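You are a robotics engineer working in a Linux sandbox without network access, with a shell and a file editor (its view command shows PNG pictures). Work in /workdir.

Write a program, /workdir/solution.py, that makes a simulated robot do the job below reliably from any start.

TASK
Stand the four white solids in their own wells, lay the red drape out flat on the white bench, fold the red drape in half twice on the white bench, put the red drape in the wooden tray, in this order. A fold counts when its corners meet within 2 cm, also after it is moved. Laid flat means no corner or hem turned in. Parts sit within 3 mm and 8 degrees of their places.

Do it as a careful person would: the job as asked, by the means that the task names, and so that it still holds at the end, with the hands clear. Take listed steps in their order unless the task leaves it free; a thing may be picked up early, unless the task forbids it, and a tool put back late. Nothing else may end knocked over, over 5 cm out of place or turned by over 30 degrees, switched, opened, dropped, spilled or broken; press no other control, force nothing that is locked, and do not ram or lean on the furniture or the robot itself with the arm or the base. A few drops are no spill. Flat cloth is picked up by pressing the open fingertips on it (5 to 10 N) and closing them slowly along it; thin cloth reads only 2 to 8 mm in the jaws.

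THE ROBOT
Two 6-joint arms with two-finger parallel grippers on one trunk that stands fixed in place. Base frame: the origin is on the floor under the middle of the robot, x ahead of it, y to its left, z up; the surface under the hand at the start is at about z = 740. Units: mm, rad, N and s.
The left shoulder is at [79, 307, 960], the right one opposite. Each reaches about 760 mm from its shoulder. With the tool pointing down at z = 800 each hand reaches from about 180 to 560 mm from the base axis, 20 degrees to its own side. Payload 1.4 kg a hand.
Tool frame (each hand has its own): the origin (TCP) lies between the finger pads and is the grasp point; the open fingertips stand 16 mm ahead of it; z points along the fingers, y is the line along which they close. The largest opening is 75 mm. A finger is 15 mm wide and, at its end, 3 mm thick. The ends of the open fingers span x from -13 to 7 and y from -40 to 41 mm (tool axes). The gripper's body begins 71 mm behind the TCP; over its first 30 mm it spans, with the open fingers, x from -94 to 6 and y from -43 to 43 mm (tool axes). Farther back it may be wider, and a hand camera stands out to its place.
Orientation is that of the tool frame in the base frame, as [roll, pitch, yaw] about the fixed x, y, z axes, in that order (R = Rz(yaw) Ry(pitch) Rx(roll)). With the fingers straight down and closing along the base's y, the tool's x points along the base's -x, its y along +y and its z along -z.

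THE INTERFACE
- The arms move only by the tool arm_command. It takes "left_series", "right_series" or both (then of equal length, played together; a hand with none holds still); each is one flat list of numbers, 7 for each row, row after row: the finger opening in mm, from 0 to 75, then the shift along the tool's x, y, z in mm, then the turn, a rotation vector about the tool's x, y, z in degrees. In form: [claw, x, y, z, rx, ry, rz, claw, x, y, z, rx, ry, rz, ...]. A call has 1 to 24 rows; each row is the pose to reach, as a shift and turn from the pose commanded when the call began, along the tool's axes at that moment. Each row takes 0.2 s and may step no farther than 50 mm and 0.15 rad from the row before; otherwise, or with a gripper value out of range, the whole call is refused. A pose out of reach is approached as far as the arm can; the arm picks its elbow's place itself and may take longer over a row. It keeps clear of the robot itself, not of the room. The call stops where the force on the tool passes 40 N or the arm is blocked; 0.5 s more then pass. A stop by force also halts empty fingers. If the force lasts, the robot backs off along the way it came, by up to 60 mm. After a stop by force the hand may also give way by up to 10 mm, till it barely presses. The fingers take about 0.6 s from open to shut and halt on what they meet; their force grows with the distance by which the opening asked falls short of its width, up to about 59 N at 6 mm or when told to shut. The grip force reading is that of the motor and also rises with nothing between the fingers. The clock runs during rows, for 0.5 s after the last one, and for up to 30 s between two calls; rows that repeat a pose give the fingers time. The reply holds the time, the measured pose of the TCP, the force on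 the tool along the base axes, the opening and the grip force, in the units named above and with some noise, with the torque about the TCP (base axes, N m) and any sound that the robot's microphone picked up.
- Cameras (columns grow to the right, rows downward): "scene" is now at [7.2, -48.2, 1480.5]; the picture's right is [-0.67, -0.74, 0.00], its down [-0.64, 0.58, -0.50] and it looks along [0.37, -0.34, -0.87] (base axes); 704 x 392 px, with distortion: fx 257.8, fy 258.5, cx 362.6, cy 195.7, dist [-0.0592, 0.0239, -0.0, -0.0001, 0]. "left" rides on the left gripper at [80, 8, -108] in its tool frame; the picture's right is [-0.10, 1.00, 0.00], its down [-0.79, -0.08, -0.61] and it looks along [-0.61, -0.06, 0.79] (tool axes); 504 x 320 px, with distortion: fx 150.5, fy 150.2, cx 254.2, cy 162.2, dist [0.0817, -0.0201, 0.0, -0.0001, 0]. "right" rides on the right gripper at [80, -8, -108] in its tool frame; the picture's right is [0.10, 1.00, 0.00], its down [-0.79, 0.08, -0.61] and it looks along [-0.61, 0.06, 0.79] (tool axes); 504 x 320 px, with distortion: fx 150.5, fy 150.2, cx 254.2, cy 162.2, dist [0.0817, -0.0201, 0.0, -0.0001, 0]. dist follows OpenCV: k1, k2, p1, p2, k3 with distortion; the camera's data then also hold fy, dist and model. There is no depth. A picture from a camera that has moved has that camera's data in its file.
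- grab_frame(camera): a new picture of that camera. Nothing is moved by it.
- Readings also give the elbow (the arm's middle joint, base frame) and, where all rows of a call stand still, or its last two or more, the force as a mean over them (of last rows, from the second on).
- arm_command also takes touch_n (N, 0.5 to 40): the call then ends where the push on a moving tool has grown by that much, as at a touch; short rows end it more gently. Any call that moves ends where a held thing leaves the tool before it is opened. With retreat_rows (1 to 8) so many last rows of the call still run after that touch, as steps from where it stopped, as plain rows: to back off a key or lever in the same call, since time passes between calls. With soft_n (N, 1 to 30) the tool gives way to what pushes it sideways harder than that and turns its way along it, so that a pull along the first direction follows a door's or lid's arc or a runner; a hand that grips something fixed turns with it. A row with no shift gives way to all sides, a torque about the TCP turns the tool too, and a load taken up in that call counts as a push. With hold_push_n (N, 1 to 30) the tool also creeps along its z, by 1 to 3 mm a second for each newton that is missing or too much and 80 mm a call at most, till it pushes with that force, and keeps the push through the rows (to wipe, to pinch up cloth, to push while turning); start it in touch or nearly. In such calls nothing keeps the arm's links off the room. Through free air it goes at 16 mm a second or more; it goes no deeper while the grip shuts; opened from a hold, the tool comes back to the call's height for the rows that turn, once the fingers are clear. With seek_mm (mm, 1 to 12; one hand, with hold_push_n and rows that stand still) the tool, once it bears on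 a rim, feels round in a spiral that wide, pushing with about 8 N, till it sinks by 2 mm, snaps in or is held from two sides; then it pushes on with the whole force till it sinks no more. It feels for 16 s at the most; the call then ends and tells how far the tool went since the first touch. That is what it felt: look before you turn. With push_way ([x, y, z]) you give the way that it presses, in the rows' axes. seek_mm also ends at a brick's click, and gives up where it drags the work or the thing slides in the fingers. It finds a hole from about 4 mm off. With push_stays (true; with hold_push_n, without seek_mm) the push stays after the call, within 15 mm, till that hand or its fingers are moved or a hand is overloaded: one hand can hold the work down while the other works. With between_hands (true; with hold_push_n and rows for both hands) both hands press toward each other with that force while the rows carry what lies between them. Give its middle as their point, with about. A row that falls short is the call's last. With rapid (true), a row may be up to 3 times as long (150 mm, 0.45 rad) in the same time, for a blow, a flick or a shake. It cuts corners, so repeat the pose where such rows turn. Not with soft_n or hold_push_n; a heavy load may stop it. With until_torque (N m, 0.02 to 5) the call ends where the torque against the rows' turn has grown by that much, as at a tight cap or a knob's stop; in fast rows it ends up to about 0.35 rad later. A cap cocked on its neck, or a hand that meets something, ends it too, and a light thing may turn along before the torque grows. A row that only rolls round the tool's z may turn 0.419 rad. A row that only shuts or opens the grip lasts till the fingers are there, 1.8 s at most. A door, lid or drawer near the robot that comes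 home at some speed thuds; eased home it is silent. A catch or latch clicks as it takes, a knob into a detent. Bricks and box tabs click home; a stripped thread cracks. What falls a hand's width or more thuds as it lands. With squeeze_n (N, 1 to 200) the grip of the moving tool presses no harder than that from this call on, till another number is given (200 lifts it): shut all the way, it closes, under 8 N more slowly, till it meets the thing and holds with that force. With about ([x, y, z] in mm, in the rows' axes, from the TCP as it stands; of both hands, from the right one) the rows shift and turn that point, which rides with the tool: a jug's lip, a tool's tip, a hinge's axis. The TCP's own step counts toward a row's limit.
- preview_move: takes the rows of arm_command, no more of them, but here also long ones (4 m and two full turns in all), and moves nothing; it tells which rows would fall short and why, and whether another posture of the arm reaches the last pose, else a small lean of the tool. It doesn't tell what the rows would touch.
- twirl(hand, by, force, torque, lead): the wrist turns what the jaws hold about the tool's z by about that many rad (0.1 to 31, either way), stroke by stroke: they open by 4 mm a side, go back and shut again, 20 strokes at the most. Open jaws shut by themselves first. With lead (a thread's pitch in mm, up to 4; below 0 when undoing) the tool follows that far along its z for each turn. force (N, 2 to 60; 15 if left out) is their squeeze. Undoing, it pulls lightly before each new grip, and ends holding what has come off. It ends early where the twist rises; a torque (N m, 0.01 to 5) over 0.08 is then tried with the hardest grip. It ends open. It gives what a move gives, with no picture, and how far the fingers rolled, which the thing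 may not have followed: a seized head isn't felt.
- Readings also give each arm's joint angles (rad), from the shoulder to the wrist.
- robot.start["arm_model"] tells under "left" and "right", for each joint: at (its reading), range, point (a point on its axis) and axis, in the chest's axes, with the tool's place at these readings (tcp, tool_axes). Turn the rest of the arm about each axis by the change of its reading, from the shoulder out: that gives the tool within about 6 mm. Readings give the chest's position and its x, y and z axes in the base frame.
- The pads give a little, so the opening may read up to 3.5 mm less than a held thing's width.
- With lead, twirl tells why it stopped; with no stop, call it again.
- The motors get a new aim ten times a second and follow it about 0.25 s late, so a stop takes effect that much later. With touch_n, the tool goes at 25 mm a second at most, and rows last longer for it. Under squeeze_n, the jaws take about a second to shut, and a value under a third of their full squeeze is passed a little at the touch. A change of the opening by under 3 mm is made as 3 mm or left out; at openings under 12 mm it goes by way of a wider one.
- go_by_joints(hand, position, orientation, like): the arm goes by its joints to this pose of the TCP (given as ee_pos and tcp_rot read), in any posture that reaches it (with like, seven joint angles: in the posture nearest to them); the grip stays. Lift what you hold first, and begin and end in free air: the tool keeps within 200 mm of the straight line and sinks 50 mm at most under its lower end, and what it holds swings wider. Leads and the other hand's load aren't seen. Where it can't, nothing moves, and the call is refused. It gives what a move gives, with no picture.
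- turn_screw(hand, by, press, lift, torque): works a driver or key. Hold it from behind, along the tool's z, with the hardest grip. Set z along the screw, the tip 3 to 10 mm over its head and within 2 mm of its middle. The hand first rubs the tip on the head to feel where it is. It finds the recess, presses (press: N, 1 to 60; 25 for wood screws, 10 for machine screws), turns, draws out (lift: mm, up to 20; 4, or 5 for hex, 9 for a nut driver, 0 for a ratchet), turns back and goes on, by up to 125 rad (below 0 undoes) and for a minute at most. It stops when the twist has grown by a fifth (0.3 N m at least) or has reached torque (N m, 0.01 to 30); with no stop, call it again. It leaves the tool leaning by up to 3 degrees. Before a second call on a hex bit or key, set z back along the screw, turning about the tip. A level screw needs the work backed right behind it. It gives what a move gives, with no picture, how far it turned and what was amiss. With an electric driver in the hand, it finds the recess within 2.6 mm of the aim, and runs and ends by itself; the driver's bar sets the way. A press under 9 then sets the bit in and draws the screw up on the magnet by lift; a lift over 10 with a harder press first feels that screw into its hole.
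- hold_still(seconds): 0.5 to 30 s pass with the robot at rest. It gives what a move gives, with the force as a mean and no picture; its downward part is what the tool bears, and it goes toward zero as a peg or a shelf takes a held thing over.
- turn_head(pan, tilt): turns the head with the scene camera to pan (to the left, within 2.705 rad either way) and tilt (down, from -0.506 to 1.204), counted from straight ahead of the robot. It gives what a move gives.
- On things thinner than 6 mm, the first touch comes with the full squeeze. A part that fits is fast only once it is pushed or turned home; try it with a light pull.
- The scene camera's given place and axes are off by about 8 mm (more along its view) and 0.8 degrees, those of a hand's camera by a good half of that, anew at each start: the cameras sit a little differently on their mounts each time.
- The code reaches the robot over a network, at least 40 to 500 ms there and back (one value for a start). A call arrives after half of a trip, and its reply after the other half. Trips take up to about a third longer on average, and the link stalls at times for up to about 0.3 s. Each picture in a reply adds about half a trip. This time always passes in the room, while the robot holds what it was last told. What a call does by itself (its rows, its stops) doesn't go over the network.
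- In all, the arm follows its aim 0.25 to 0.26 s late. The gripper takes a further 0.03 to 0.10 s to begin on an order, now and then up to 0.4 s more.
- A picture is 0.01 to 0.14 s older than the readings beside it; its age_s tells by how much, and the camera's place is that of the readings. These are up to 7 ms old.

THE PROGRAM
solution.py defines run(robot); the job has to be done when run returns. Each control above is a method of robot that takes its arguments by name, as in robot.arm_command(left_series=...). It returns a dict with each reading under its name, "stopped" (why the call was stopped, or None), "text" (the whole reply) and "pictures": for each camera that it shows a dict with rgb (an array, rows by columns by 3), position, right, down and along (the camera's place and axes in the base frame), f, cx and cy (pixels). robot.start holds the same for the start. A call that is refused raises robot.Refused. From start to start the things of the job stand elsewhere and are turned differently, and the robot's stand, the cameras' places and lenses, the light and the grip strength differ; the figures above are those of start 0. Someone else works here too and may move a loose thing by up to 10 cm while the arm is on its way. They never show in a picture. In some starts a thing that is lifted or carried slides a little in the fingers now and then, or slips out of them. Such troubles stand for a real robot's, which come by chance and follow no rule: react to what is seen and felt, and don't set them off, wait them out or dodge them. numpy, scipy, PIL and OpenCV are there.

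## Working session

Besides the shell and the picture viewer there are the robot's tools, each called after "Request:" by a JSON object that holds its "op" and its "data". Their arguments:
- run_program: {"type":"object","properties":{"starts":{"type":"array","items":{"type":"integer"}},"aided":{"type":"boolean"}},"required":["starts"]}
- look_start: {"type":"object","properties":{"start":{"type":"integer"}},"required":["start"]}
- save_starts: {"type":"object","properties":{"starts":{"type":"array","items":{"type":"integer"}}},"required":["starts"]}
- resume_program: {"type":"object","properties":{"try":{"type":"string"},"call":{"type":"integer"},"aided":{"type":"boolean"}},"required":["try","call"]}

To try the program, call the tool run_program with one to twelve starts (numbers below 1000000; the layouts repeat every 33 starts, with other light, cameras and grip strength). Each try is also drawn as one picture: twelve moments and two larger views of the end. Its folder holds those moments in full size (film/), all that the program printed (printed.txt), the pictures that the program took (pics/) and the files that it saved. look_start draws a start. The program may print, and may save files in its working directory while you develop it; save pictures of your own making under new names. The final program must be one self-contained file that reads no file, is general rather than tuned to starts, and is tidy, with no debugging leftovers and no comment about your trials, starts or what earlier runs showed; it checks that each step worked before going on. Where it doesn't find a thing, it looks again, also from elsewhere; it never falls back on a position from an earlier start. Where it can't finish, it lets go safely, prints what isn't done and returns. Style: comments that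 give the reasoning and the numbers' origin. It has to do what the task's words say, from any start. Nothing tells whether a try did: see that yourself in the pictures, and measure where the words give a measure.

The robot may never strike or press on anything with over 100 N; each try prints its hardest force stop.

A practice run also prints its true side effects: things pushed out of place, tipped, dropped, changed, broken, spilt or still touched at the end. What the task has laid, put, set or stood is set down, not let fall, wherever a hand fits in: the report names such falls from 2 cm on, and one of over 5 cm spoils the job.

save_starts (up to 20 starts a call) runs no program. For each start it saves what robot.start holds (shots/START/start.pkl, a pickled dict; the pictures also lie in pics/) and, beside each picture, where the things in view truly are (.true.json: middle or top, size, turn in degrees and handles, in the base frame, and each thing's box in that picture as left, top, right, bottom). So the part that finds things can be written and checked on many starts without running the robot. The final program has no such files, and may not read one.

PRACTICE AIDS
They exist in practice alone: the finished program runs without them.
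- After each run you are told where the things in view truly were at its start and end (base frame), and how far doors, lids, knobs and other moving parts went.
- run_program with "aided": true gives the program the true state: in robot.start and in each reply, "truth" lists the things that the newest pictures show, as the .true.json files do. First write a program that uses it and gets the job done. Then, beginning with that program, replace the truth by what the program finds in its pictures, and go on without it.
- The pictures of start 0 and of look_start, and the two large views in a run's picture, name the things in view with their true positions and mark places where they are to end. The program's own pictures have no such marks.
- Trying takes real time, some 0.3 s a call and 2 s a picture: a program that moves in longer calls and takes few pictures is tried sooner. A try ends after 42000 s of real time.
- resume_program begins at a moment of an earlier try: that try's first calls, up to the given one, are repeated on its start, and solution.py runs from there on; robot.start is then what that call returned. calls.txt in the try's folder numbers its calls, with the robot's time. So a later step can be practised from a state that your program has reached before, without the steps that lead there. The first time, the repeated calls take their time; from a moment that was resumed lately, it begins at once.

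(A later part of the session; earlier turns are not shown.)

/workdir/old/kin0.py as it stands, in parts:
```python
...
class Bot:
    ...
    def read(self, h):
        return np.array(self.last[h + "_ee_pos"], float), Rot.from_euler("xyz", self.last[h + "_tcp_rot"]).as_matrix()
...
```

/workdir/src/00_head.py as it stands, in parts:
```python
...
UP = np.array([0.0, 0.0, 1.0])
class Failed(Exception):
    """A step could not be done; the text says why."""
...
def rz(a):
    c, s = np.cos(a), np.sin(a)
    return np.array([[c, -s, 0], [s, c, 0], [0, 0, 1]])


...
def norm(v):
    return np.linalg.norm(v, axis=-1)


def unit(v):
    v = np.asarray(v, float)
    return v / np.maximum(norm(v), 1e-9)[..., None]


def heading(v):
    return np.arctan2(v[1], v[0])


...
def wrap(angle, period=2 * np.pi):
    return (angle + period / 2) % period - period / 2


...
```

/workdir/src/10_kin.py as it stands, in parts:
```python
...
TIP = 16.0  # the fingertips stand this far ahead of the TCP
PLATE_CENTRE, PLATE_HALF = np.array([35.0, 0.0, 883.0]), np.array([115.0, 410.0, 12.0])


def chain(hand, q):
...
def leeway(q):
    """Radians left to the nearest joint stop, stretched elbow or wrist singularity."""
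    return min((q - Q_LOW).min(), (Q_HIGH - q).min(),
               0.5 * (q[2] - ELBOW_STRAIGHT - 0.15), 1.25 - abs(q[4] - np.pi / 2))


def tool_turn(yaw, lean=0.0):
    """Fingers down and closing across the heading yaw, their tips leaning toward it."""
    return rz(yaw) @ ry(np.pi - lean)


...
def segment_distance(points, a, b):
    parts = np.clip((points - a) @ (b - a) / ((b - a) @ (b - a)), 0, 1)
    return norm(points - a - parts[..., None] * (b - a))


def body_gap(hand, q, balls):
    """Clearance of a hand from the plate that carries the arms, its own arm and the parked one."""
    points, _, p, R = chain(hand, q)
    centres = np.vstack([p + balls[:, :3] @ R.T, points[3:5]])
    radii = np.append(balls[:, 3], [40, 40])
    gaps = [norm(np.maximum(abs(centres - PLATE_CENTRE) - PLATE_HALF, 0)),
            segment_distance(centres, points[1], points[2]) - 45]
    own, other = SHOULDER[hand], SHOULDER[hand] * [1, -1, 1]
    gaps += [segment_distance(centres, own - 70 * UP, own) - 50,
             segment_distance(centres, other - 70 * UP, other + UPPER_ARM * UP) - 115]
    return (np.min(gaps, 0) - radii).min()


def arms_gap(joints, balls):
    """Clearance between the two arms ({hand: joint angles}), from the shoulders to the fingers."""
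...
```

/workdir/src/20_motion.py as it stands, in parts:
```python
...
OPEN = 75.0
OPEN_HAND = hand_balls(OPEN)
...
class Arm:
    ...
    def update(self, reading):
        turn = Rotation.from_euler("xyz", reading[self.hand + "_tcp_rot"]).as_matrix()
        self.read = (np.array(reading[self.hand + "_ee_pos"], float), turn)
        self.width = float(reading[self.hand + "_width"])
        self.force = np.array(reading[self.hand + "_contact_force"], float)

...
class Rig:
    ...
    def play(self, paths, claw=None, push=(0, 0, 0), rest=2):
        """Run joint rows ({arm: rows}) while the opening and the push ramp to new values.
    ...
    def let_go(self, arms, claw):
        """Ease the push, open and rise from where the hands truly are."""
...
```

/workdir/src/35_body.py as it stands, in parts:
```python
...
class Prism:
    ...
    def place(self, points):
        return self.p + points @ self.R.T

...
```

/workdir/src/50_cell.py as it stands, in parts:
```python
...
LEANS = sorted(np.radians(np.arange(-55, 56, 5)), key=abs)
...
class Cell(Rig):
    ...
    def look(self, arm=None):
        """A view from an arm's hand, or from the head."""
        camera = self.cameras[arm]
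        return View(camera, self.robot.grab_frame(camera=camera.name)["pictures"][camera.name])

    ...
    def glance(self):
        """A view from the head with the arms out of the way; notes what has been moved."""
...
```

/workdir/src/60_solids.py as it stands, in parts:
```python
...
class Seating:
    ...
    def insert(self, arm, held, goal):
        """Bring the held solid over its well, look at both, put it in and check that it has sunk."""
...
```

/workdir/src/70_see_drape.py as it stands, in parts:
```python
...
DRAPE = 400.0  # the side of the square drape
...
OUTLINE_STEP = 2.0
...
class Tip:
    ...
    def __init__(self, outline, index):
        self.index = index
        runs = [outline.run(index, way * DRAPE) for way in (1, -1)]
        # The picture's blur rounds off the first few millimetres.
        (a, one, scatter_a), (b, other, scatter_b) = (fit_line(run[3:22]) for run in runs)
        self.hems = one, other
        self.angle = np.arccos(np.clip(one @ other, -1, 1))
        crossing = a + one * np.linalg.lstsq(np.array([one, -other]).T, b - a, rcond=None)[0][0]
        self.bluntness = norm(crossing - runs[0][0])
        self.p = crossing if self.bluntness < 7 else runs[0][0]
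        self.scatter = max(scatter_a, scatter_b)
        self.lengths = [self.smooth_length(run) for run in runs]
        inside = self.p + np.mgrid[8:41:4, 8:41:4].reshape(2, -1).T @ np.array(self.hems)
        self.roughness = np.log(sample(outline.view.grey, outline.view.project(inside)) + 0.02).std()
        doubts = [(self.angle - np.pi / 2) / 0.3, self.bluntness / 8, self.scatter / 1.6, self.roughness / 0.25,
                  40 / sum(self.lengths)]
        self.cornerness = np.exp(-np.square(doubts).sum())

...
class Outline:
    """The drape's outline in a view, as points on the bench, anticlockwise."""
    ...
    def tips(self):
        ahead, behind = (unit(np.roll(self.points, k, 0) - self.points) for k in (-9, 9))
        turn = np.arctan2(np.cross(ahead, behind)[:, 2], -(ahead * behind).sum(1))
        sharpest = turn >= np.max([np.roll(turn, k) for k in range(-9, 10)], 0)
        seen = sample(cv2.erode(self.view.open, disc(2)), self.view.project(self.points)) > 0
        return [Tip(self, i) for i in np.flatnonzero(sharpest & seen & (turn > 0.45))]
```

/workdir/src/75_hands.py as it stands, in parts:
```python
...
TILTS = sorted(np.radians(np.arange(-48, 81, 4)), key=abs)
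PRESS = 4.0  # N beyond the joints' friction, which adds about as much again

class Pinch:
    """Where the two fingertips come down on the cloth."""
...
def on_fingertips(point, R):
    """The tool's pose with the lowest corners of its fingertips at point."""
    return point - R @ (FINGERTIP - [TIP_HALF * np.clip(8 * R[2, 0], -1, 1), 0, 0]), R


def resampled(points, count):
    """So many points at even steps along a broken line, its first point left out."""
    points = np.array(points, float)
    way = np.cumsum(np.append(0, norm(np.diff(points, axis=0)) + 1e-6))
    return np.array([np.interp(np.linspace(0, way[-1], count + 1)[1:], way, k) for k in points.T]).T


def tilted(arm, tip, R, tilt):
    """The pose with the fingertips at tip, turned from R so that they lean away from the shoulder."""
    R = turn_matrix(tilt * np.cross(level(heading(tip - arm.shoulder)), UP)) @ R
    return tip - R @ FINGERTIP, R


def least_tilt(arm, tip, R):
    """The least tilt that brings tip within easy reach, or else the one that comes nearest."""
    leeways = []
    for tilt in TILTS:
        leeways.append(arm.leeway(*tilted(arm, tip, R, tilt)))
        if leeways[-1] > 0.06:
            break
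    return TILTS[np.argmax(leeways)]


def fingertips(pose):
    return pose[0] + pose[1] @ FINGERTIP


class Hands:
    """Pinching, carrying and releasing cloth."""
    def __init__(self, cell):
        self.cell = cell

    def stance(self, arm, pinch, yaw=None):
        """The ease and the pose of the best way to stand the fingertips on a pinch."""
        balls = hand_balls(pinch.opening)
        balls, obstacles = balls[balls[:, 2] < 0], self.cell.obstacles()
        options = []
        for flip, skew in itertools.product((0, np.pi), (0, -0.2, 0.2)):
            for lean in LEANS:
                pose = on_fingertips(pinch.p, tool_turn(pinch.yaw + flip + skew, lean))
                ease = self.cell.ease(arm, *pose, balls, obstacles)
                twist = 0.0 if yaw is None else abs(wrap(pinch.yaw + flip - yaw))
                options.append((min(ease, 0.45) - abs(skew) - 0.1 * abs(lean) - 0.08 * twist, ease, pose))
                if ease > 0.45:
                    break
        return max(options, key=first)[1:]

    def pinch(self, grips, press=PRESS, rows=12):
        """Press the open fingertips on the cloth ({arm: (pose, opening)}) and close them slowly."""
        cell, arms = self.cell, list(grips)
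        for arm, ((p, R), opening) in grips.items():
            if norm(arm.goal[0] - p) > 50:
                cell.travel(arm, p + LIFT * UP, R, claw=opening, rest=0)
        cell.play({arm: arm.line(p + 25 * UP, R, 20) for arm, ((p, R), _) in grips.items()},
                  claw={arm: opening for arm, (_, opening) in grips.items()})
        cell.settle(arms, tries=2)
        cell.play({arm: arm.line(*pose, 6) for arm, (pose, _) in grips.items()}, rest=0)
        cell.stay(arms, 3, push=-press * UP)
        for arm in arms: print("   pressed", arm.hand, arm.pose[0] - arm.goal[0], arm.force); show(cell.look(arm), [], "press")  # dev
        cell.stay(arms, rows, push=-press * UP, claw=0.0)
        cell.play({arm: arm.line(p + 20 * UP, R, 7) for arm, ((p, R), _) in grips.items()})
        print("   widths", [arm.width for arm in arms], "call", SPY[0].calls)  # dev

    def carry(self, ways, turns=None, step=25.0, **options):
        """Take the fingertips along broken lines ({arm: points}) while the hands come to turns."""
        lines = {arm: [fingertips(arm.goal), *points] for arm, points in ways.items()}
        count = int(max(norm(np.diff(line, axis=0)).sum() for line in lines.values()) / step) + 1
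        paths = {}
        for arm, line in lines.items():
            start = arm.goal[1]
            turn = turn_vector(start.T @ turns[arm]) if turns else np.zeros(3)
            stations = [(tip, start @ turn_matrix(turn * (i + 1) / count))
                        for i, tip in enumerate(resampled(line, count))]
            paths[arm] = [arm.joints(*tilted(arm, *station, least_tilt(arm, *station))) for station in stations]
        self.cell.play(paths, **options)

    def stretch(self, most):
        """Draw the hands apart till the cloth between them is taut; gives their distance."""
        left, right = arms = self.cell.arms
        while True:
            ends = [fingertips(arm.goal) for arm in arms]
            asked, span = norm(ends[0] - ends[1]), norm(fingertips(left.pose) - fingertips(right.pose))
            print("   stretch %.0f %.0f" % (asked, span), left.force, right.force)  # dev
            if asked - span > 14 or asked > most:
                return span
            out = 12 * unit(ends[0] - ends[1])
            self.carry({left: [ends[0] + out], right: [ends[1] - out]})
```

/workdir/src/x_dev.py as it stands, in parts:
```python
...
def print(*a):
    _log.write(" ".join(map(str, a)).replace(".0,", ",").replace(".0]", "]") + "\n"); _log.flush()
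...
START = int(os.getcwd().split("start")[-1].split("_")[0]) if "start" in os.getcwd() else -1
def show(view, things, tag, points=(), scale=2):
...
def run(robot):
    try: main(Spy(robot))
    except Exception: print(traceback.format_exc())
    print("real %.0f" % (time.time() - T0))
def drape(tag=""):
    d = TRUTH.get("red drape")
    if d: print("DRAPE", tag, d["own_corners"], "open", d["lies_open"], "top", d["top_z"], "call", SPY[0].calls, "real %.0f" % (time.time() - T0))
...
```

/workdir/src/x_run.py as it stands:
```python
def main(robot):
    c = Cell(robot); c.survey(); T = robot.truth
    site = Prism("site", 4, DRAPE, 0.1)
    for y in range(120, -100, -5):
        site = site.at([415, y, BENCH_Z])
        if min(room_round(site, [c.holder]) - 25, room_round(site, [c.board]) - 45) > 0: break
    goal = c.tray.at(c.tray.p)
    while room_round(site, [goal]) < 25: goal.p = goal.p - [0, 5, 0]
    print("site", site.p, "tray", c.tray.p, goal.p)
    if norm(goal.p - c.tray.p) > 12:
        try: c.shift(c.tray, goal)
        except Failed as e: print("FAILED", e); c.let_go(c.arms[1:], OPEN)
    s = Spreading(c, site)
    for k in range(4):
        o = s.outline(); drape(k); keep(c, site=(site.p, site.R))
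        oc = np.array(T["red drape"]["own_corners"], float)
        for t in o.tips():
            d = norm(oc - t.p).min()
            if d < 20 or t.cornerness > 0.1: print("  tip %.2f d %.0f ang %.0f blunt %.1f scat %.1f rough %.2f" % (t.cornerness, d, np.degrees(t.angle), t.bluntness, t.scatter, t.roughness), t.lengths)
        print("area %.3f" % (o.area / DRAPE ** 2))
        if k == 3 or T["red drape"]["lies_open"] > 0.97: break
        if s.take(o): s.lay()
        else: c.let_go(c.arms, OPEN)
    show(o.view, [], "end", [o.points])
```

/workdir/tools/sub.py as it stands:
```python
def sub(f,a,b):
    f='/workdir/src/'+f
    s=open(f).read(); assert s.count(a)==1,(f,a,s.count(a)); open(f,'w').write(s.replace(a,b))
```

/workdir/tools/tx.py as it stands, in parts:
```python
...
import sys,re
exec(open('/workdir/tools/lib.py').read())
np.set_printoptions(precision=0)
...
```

View /workdir/v/a.png

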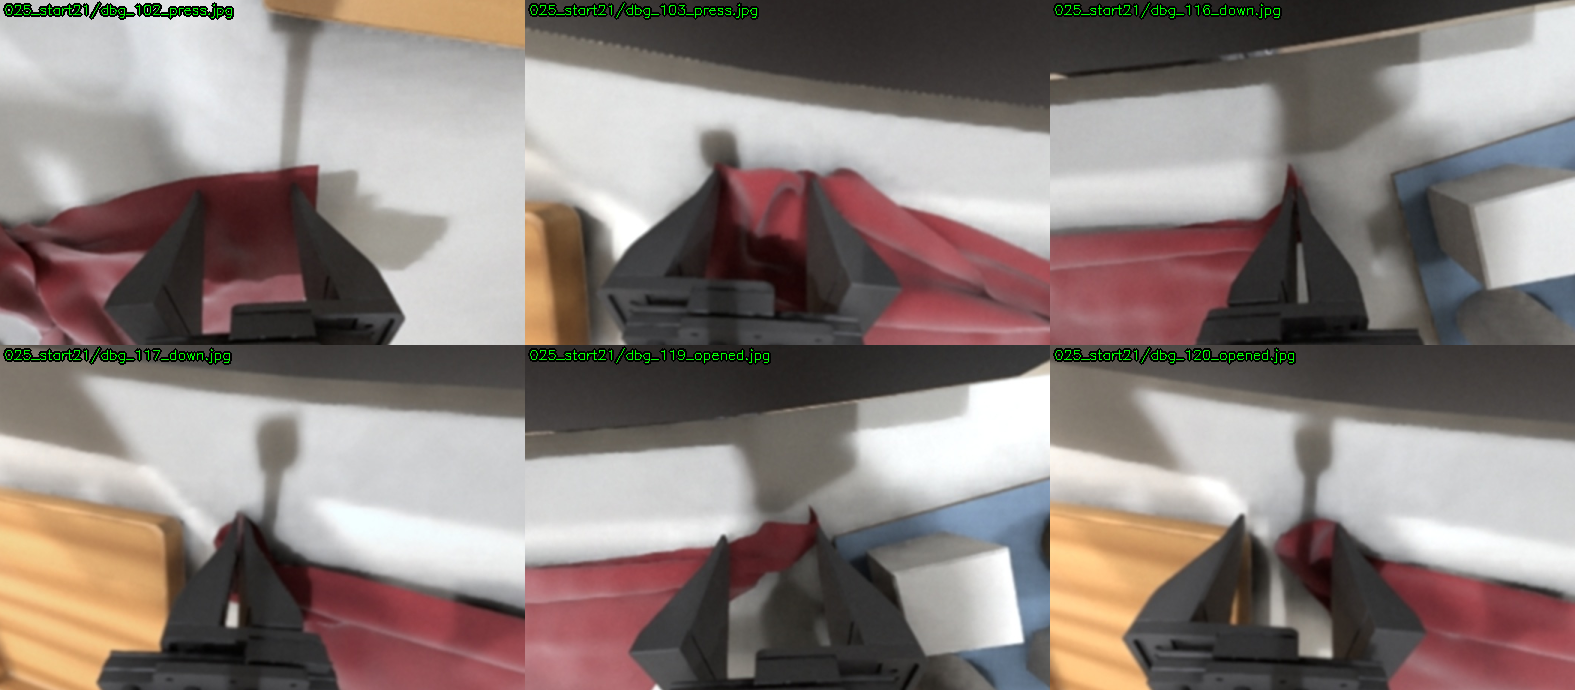

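View /workdir/runs/025_start23/film/11_193s.png

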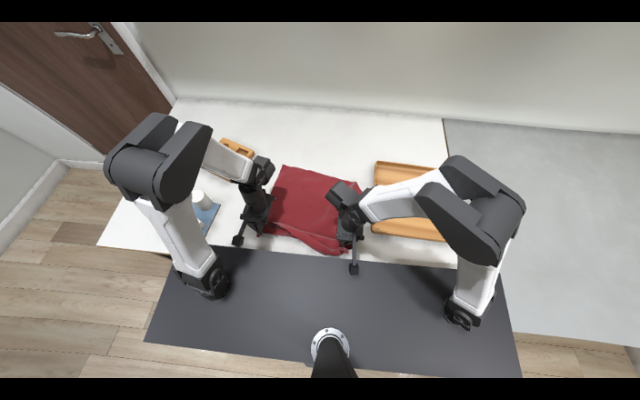

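```bash
cd /workdir && python3 - <<'E'
import sys; sys.path.insert(0,'/workdir/tools')
from sub import sub
sub('10_kin.py','''            segment_distance(centres, points[1], points[2]) - 45]''','''            norm(np.maximum(abs(centres) - TRUNK_CORNER, 0)),
            segment_distance(centres, points[1], points[2]) - 45]''')
sub('10_kin.py','''np.array([115.0, 410.0, 12.0])
''','''np.array([115.0, 410.0, 12.0])
TRUNK_CORNER = np.array([170.0, 90.0, 850.0])  # of the room that the robot keeps free round its trunk
''')
sub('70_see_drape.py','''        doubts = [(self.angle - np.pi / 2) / 0.3, self.bluntness / 8, self.scatter / 1.6, self.roughness / 0.25,
                  40 / sum(self.lengths)]
        self.cornerness = np.exp(-np.square(doubts).sum())''','''        doubts = [(self.angle - np.pi / 2) / 0.2, self.bluntness / 10, self.scatter / 1.0, self.roughness / 0.1,
                  60 / sum(self.lengths)]
        self.cornerness = 1 / (1 + np.square(doubts).sum() ** 2)''')
s=open('src/75_hands.py').read()
a=s.index('def least_tilt'); b=s.index('def fingertips')
s=s[:a]+'''def least_tilt(arm, tip, R, guide=0.0):
    """The tilt nearest to guide that brings tip within easy reach, or else the one that comes nearest."""
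    leeways = []
    for tilt in TILTS:
        leeways.append(arm.leeway(*tilted(arm, tip, R, guide + tilt)))
        if leeways[-1] > 0.06:
            break
    return guide + TILTS[np.argmax(leeways)]


'''+s[b:]
s=s.replace('''        self.cell = cell

    def stance(self, arm, pinch, yaw=None):
        """The ease and the pose of the best way to stand the fingertips on a pinch."""''','''        self.cell = cell
        self.bearing = {}  # the yaw, lean and tilt of each hand that holds cloth

    def stance(self, arm, pinch, facing):
        """The ease, yaw and lean of the best way to stand on a pinch, if possible facing that heading."""''')
s=s.replace('''            for lean in LEANS:
                pose = on_fingertips(pinch.p, tool_turn(pinch.yaw + flip + skew, lean))
                ease = self.cell.ease(arm, *pose, balls, obstacles)
                twist = 0.0 if yaw is None else abs(wrap(pinch.yaw + flip - yaw))
                options.append((min(ease, 0.45) - abs(skew) - 0.1 * abs(lean) - 0.08 * twist, ease, pose))''','''            yaw = azimuth + wrap(pinch.yaw + flip + skew - azimuth)
            for lean in LEANS:
                ease = self.cell.ease(arm, *on_fingertips(pinch.p, tool_turn(yaw, lean)), balls, obstacles)
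                merit = min(ease, 0.45) - abs(skew) - 0.1 * abs(lean) - 0.05 * abs(wrap(yaw - facing))
                options.append((merit, ease, yaw, lean))''')
s=s.replace("        options = []\n        for flip","        options, azimuth = [], heading(pinch.p - arm.shoulder)\n        for flip")
s=s.replace('''    def pinch(self, grips, press=PRESS, rows=12):
        """Press the open fingertips on the cloth ({arm: (pose, opening)}) and close them slowly."""
        cell, arms = self.cell, list(grips)
''','''    def pinch(self, grips, press=PRESS, rows=10):
        """Press the open fingertips on the cloth ({arm: (pinch, yaw, lean)}) and close them slowly."""
        cell, arms = self.cell, list(grips)
        self.bearing.update({arm: np.array([yaw, lean, 0.0]) for arm, (_, yaw, lean) in grips.items()})
        grips = {arm: (on_fingertips(pinch.p, tool_turn(yaw, lean)), pinch.opening) for arm, (pinch, yaw, lean) in grips.items()}
''')
s=s.replace('; show(cell.look(arm), [], "press")','')
a=s.index('    def carry'); b=s.index('    def stretch')
s=s[:a]+'''    def carry(self, ways, turn=0.0, step=25.0, **options):
        """Take the fingertips along broken lines ({arm: points}) while the hands turn and come upright.

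        Cloth doesn't mind a twist, so the hands also turn and tilt as far as the arms need it.
        """
        lines = {arm: [fingertips(arm.goal), *points] for arm, points in ways.items()}
        count = int(max(norm(np.diff(line, axis=0)).sum() for line in lines.values()) / step) + 1
        paths = {}
        for arm, line in lines.items():
            tips, (yaw, lean, tilt) = resampled(line, count), self.bearing[arm]
            azimuths = heading((tips - arm.shoulder).T)
            yaws, leans = np.linspace([yaw, lean], [yaw + turn, 0], count + 1)[1:].T
            turns = list(map(tool_turn, np.clip(yaws, azimuths - MOST_ROLL, azimuths + MOST_ROLL), leans))
            tilts = np.linspace(tilt, least_tilt(arm, tips[-1], turns[-1]), count + 1)[1:]
            paths[arm] = [arm.joints(*tilted(arm, tip, R, least_tilt(arm, tip, R, guide)))
                          for tip, R, guide in zip(tips, turns, tilts)]
            self.bearing[arm] = yaw + turn, 0.0, tilts[-1]
        self.cell.play(paths, **options)

'''+s[b:]
s=s.replace("PRESS = 4.0","MOST_ROLL = np.radians(92)  # from the way to the fingertips; the tool's offset adds to it\nPRESS = 4.0")
s=s.replace('''            print("   stretch %.0f %.0f" % (asked, span), left.force, right.force)  # dev
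            if asked - span > 14 or asked > most:
''','''            if asked - span > 14 or asked > most:
                print("   stretch %.0f %.0f" % (asked, span))  # dev
''')
open('src/75_hands.py','w').write(s)
E
cat > src/80_spread.py <<'E'
# ------------------------------------------------------- spreading the drape

INSET = 13.0  # from a hem to the middle of a fingertip
PLEAT = 40.0  # the opening with which flat cloth is pinched


def corner_pinch(corner, along, inward):
    """A pinch just inside a corner that closes across the hem that leads along from it."""
    outer = corner + INSET * (along + inward)
    return Pinch(outer, outer + PLEAT * inward)


def edge_pinch(outline, point, inward):
    """The pinch nearest to a point of the outline that has both fingertips well on the cloth."""
    shape = np.float32(outline.points[:, :2])
    spots = point + np.mgrid[-48:49:4, -48:49:4, 0:1].reshape(3, -1).T
    for outer in spots[np.argsort(norm(spots - point))]:
        for skew in (0, -0.3, 0.3, -0.6, 0.6):
            ends = outer, outer + PLEAT * rz(skew) @ inward
            if all(cv2.pointPolygonTest(shape, p[:2], True) > INSET - 2 + 8 * abs(skew) for p in ends):
                return Pinch(*ends)
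    return None


class Spreading:
    """The second step: from a heap to a flat square."""

    def __init__(self, cell, site):
        self.cell, self.hands, self.site = cell, Hands(cell), site

    def outline(self):
        view = self.cell.glance()
        self.cell.heap = None
        return Outline(view)

    def pairs(self, outline):
        """Pairs of tips, anticlockwise, by how likely they are to be the ends of one hem."""
        pairs = []
        for a, b in itertools.permutations(outline.tips(), 2):
            span, way = norm(b.p - a.p), unit(b.p - a.p)
            edge = outline.run(a.index, (b.index - a.index) % len(outline.points) * OUTLINE_STEP)
            bulge = np.cross(edge - a.p, way)[:, 2]
            straight = 1 / (1 + (bulge.max() / 20) ** 2 + (bulge.min() / 40) ** 2)
            merit = (a.cornerness + 0.2) * (b.cornerness + 0.2) * straight * min(span / DRAPE, 2 - span / DRAPE) ** 2
            if span > 170 and len(edge) < 0.55 * len(outline.points):
                pairs.append((merit * self.cell.chance.uniform(0.8, 1), a, b))
        return sorted(pairs, key=first, reverse=True)

    def grips(self, pinches):
        """Grips of the two hands on two pinches, and the turn that lines these up; None if there are none."""
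        cell = self.cell
        ways = [(wrap(self.site.yaw + np.pi / 2 - heading(left.p - right.p)), left, right)
                for left, right in (pinches, pinches[::-1])]
        for turn, left, right in sorted(ways, key=lambda way: abs(way[0])):
            if abs(turn) < 2.0:
                grips, eases = {}, []
                for arm, own, other in ((cell.left, left, right), (cell.right, right, left)):
                    ease, *stance = self.hands.stance(arm, own, heading(other.p - own.p))
                    grips[arm] = own, *stance
                    eases.append(ease)
                joints = {arm.hand: arm.joints(*on_fingertips(pinch.p, tool_turn(yaw, lean)))
                          for arm, (pinch, yaw, lean) in grips.items()}
                if min(eases) > 0.05 and arms_gap(joints, OPEN_HAND) > 40:
                    return grips, turn
        return None

    def choose(self, outline):
        for merit, a, b in self.pairs(outline):
            inward = np.cross(UP, unit(b.p - a.p))
            pinches = [corner_pinch(tip.p, *hems) if tip.cornerness > 0.4 and hems[1] @ inward > 0.7
                       else edge_pinch(outline, tip.p, inward) for tip, hems in ((a, a.hems), (b, b.hems[::-1]))]
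            found = all(pinches) and self.grips(pinches)
            print("  pair %.3f %.2f %.2f" % (merit, a.cornerness, b.cornerness), a.p[:2], b.p[:2], found and np.degrees([g[1:] for g in found[0].values()]).round().tolist())  # dev
            if found:
                show(outline.view, [], "take", [outline.points] + [[p.outer, p.inner] for p in pinches])  # dev
                grips, turn = found
                return grips, turn, -np.sign(rz(turn) @ inward @ self.site.R[:, 0])
        raise Failed("no two places on the drape are within reach of the hands")

    def take(self, grips):
        for _ in range(3):
            self.hands.pinch(grips)
            grips = {arm: grip for arm, grip in grips.items() if arm.width < 0.6}
            if not grips:
                return True
        return False

    def lay(self, turn, way):
        """Lift the drape clear, pull it taut and draw it over the bench, outward (way 1) or inward (-1)."""
        cell, hands, site = self.cell, self.hands, self.site

        def ways(*stations):
            return {arm: [site.place(np.array([way * x, side * span / 2, z])) for x, span, z in stations]
                    for arm, side in zip(cell.arms, (1, -1))}

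        span = norm(fingertips(cell.left.pose) - fingertips(cell.right.pose))
        hands.carry({arm: [fingertips(arm.goal) + 120 * UP] for arm in cell.arms}, rest=0)
        hang = DRAPE - INSET - PLEAT
        hands.carry(ways((0, span, hang + 40)), turn, step=35)
        span = hands.stretch(560)
        show(cell.look(), [], "hang")  # dev
        start, end = -235, hang - DRAPE / 2
        hands.carry(ways((start, span, hang + 20)), rest=4)
        span = min(span, DRAPE)
        hands.carry(ways((start + 60, span, hang - 20), (end - 10, span, 35), (end, span, 6)), step=20)
        drape("laid")  # dev
        hands.carry(ways((end + PLEAT / 2, span, 4)), step=5, claw=PLEAT + 6)
        hands.carry(ways((end + PLEAT / 2, span, 130)), step=20)
E
python3 - <<'E'
import sys; sys.path.insert(0,'/workdir/tools')
from sub import sub
sub('x_run.py','''        if s.take(o): s.lay()
        else: c.let_go(c.arms, OPEN)''','''        try:
            grips, turn, way = s.choose(o)
            if not s.take(grips): raise Failed("no grip")
            s.lay(turn, way)
        except Failed as e: print("FAILED", e); c.let_go(c.arms, OPEN)''')
sub('x_run.py',"if d < 20 or t.cornerness > 0.1:","if d < 10 and k or t.cornerness > 0.25:")
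sub('x_run.py',"t.roughness), t.lengths)","t.roughness), np.array(t.lengths))")
sub('x_run.py',"    s = Spreading(c, site)\n","    s = Spreading(c, site)\n    global PLEAT\n    PLEAT = 30.0 if START in (1, 23) else 50.0 if START in (11, 21) else 40.0\n")
sub('x_run.py',"range(4)","range(5)"); sub('x_run.py',"k == 3","k == 4")
E
tools/b.sh x_dev.py x_run.py
```

```text
2012 lines
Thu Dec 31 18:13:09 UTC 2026
```

Request:
{"op": "run_program", "data": {"starts": [3,1,13,23,11,21], "aided": true}}

```text
start 3: the program ran to its end; ended at 392 s after 162 calls; force stops 0; side effects: none; picture: runs/026_start3/film.png
truly, at the start (base frame, mm): wooden holder middle [518.0, 488.0, 752.0], turned 123.0 degrees; white cube middle [228.0, 381.0, 770.0], turned -77.0 degrees; white cylinder middle [336.0, 376.0, 783.0], turned 109.0 degrees; white six-sided prism middle [278.0, 503.0, 779.0], turned -68.0 degrees; white ball middle [209.0, 463.0, 774.0], turned -77.0 degrees; red drape middle [380.0, 122.0, 759.0], its own corners [[412.0, 154.0, 741.0], [303.0, 226.0, 741.0], [370.0, 54.0, 741.0], [491.0, 42.0, 741.0]], 25% lying open; white bench top [496.0, 140.0, 740.0], turned 90.0 degrees; drape tray top [343.0, -281.0, 745.0], turned -92.0 degrees; parts board middle [257.0, 431.0, 747.0], turned -77.0 degrees; wooden tray middle [343.0, -281.0, 754.0], turned -92.0 degrees
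truly, at the end (base frame, mm): wooden holder middle [518.0, 488.0, 752.0], turned 123.0 degrees; white cube middle [228.0, 381.0, 770.0], turned -77.0 degrees; white cylinder middle [336.0, 376.0, 783.0], turned 109.0 degrees; white six-sided prism middle [278.0, 503.0, 779.0], turned -68.0 degrees; white ball middle [209.0, 463.0, 774.0], turned -77.0 degrees; red drape middle [417.0, 75.0, 742.0], its own corners [[229.0, 267.0, 741.0], [595.0, 237.0, 741.0], [543.0, 3.0, 741.0], [228.0, -47.0, 749.0]], 84% lying open; white bench top [496.0, 140.0, 740.0], turned 90.0 degrees; drape tray top [343.0, -281.0, 745.0], turned -92.0 degrees; parts board middle [257.0, 431.0, 747.0], turned -77.0 degrees

start 1: the program ran to its end; ended at 398 s after 171 calls; force stops 0; side effects: none; picture: runs/026_start1/film.png
truly, at the start (base frame, mm): wooden holder middle [511.0, 524.0, 752.0], turned 50.0 degrees; white cube middle [234.0, 455.0, 770.0], turned -93.0 degrees; white cylinder middle [388.0, 456.0, 764.0], turned -86.0 degrees; white six-sided prism middle [321.0, 588.0, 776.0], turned -102.0 degrees; white ball middle [238.0, 539.0, 774.0], turned -93.0 degrees; red drape middle [443.0, 166.0, 758.0], its own corners [[483.0, 195.0, 740.0], [377.0, 268.0, 745.0], [440.0, 133.0, 741.0], [558.0, 116.0, 741.0]], 23% lying open; drape tray top [326.0, -211.0, 745.0], turned -95.0 degrees; parts board middle [276.0, 494.0, 747.0], turned -93.0 degrees; wooden tray middle [326.0, -211.0, 754.0], turned -95.0 degrees
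truly, at the end (base frame, mm): wooden holder middle [511.0, 524.0, 752.0], turned 50.0 degrees; white cube middle [234.0, 455.0, 770.0], turned -93.0 degrees; white cylinder middle [388.0, 456.0, 764.0], turned -86.0 degrees; white six-sided prism middle [321.0, 588.0, 776.0], turned -102.0 degrees; white ball middle [238.0, 539.0, 774.0], turned -93.0 degrees; red drape middle [407.0, 105.0, 742.0], its own corners [[609.0, 283.0, 741.0], [231.0, 304.0, 741.0], [206.0, -64.0, 741.0], [579.0, -99.0, 741.0]], 92% lying open; white bench top [496.0, 190.0, 740.0], turned 90.0 degrees; drape tray top [326.0, -250.0, 745.0], turned -96.0 degrees; parts board middle [276.0, 494.0, 747.0], turned -93.0 degrees

start 13: the program ran to its end; ended at 357 s after 150 calls; force stops 0; side effects: drape tray was pushed out of place; picture: runs/026_start13/film.png
truly, at the start (base frame, mm): wooden holder middle [520.0, 469.0, 752.0], turned -16.0 degrees; white cube middle [220.0, 420.0, 770.0], turned -90.0 degrees; white cylinder middle [300.0, 421.0, 783.0], turned -90.0 degrees; white six-sided prism middle [321.0, 556.0, 776.0], turned -94.0 degrees; white ball middle [219.0, 504.0, 774.0], turned -90.0 degrees; red drape middle [450.0, 168.0, 758.0], its own corners [[489.0, 214.0, 741.0], [359.0, 281.0, 741.0], [456.0, 122.0, 743.0], [552.0, 99.0, 741.0]], 24% lying open; drape tray top [337.0, -213.0, 745.0], turned -81.0 degrees; parts board middle [259.0, 462.0, 747.0], turned -90.0 degrees; wooden tray middle [337.0, -213.0, 754.0], turned -81.0 degrees
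truly, at the end (base frame, mm): wooden holder middle [520.0, 469.0, 752.0], turned -16.0 degrees; white cube middle [220.0, 420.0, 770.0], turned -90.0 degrees; white cylinder middle [300.0, 421.0, 783.0], turned -90.0 degrees; white six-sided prism middle [321.0, 556.0, 776.0], turned -94.0 degrees; white ball middle [219.0, 504.0, 774.0], turned -90.0 degrees; red drape middle [410.0, 115.0, 741.0], its own corners [[607.0, 311.0, 742.0], [227.0, 316.0, 742.0], [213.0, -78.0, 741.0], [602.0, -80.0, 744.0]], 99% lying open; white bench top [496.0, 140.0, 740.0], turned 90.0 degrees; drape tray top [339.0, -268.0, 745.0], turned -81.0 degrees; parts board middle [259.0, 462.0, 747.0], turned -90.0 degrees

start 23: the program ran to its end; ended at 413 s after 178 calls; force stops 0; side effects: none; picture: runs/026_start23/film.png
truly, at the start (base frame, mm): wooden holder middle [517.0, 447.0, 752.0], turned 69.0 degrees; white cube middle [240.0, 467.0, 770.0], turned -31.0 degrees; white cylinder middle [323.0, 466.0, 783.0], turned -126.0 degrees; white six-sided prism middle [340.0, 559.0, 779.0], turned -58.0 degrees; white ball middle [235.0, 555.0, 774.0], turned -98.0 degrees; red drape middle [447.0, 237.0, 757.0], its own corners [[488.0, 272.0, 741.0], [378.0, 354.0, 741.0], [435.0, 191.0, 741.0], [576.0, 165.0, 741.0]], 25% lying open; white bench top [496.0, 190.0, 740.0], turned 90.0 degrees; drape tray top [411.0, -214.0, 745.0], turned -92.0 degrees; parts board middle [269.0, 508.0, 747.0], turned -98.0 degrees; wooden tray middle [411.0, -214.0, 754.0], turned -92.0 degrees
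truly, at the end (base frame, mm): wooden holder middle [517.0, 447.0, 752.0], turned 69.0 degrees; white cube middle [240.0, 467.0, 770.0], turned -31.0 degrees; white cylinder middle [323.0, 466.0, 783.0], turned -126.0 degrees; white six-sided prism middle [340.0, 559.0, 779.0], turned -58.0 degrees; white ball middle [235.0, 555.0, 774.0], turned -98.0 degrees; red drape middle [433.0, 96.0, 741.0], its own corners [[632.0, 283.0, 745.0], [255.0, 291.0, 751.0], [240.0, -85.0, 741.0], [611.0, -69.0, 741.0]], 94% lying open; white bench top [496.0, 190.0, 740.0], turned 90.0 degrees; drape tray top [412.0, -249.0, 745.0], turned -93.0 degrees; parts board middle [269.0, 508.0, 747.0], turned -98.0 degrees

start 11: the program ran to its end; ended at 414 s after 160 calls; force stops 0; side effects: drape tray was pushed out of place; picture: runs/026_start11/film.png
truly, at the start (base frame, mm): wooden holder middle [488.0, 548.0, 752.0], turned -85.0 degrees; white cube middle [242.0, 462.0, 768.0], turned -160.0 degrees; white cylinder middle [314.0, 492.0, 783.0], turned -144.0 degrees; white six-sided prism middle [353.0, 572.0, 776.0], turned 12.0 degrees; white ball middle [222.0, 594.0, 774.0], turned -88.0 degrees; red drape middle [423.0, 275.0, 759.0], its own corners [[461.0, 298.0, 740.0], [354.0, 370.0, 741.0], [413.0, 244.0, 743.0], [533.0, 193.0, 741.0]], 21% lying open; white bench top [496.0, 240.0, 740.0], turned 90.0 degrees; drape tray top [355.0, -187.0, 745.0], turned -96.0 degrees; parts board middle [263.0, 554.0, 747.0], turned -88.0 degrees; wooden tray middle [355.0, -187.0, 754.0], turned -96.0 degrees
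truly, at the end (base frame, mm): wooden holder middle [488.0, 548.0, 752.0], turned -85.0 degrees; white cube middle [242.0, 462.0, 768.0], turned -160.0 degrees; white cylinder middle [314.0, 492.0, 783.0], turned -144.0 degrees; white six-sided prism middle [353.0, 572.0, 776.0], turned 12.0 degrees; white ball middle [222.0, 594.0, 774.0], turned -88.0 degrees; red drape middle [423.0, 115.0, 742.0], its own corners [[241.0, 320.0, 741.0], [229.0, -74.0, 741.0], [539.0, -85.0, 741.0], [612.0, 281.0, 741.0]], 87% lying open; white bench top [496.0, 240.0, 740.0], turned 90.0 degrees; drape tray top [360.0, -253.0, 745.0], turned -96.0 degrees; parts board middle [263.0, 554.0, 747.0], turned -88.0 degrees

start 21: the program ran to its end; ended at 334 s after 142 calls; force stops 0; side effects: drape tray was pushed out of place; picture: runs/026_start21/film.png
truly, at the start (base frame, mm): wooden holder middle [526.0, 472.0, 752.0], turned -5.0 degrees; white cube middle [250.0, 425.0, 770.0], turned -76.0 degrees; white cylinder middle [328.0, 444.0, 783.0], turned -76.0 degrees; white six-sided prism middle [300.0, 514.0, 779.0], turned -121.0 degrees; white ball middle [230.0, 506.0, 774.0], turned -76.0 degrees; red drape middle [376.0, 95.0, 760.0], its own corners [[393.0, 128.0, 741.0], [284.0, 193.0, 741.0], [386.0, 21.0, 741.0], [491.0, 45.0, 741.0]], 23% lying open; white bench top [496.0, 140.0, 740.0], turned 90.0 degrees; drape tray top [385.0, -135.0, 745.0], turned -86.0 degrees; parts board middle [279.0, 475.0, 747.0], turned -76.0 degrees; wooden tray middle [385.0, -135.0, 754.0], turned -86.0 degrees
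truly, at the end (base frame, mm): wooden holder middle [526.0, 472.0, 752.0], turned -5.0 degrees; white cube middle [250.0, 425.0, 770.0], turned -76.0 degrees; white cylinder middle [328.0, 444.0, 783.0], turned -76.0 degrees; white six-sided prism middle [300.0, 514.0, 779.0], turned -121.0 degrees; white ball middle [230.0, 506.0, 774.0], turned -76.0 degrees; red drape middle [415.0, 116.0, 742.0], its own corners [[279.0, -77.0, 741.0], [277.0, 304.0, 751.0], [578.0, 308.0, 741.0], [601.0, -64.0, 754.0]], 84% lying open; white bench top [496.0, 140.0, 740.0], turned 90.0 degrees; drape tray top [391.0, -254.0, 745.0], turned -86.0 degrees; parts board middle [279.0, 475.0, 747.0], turned -76.0 degrees
```

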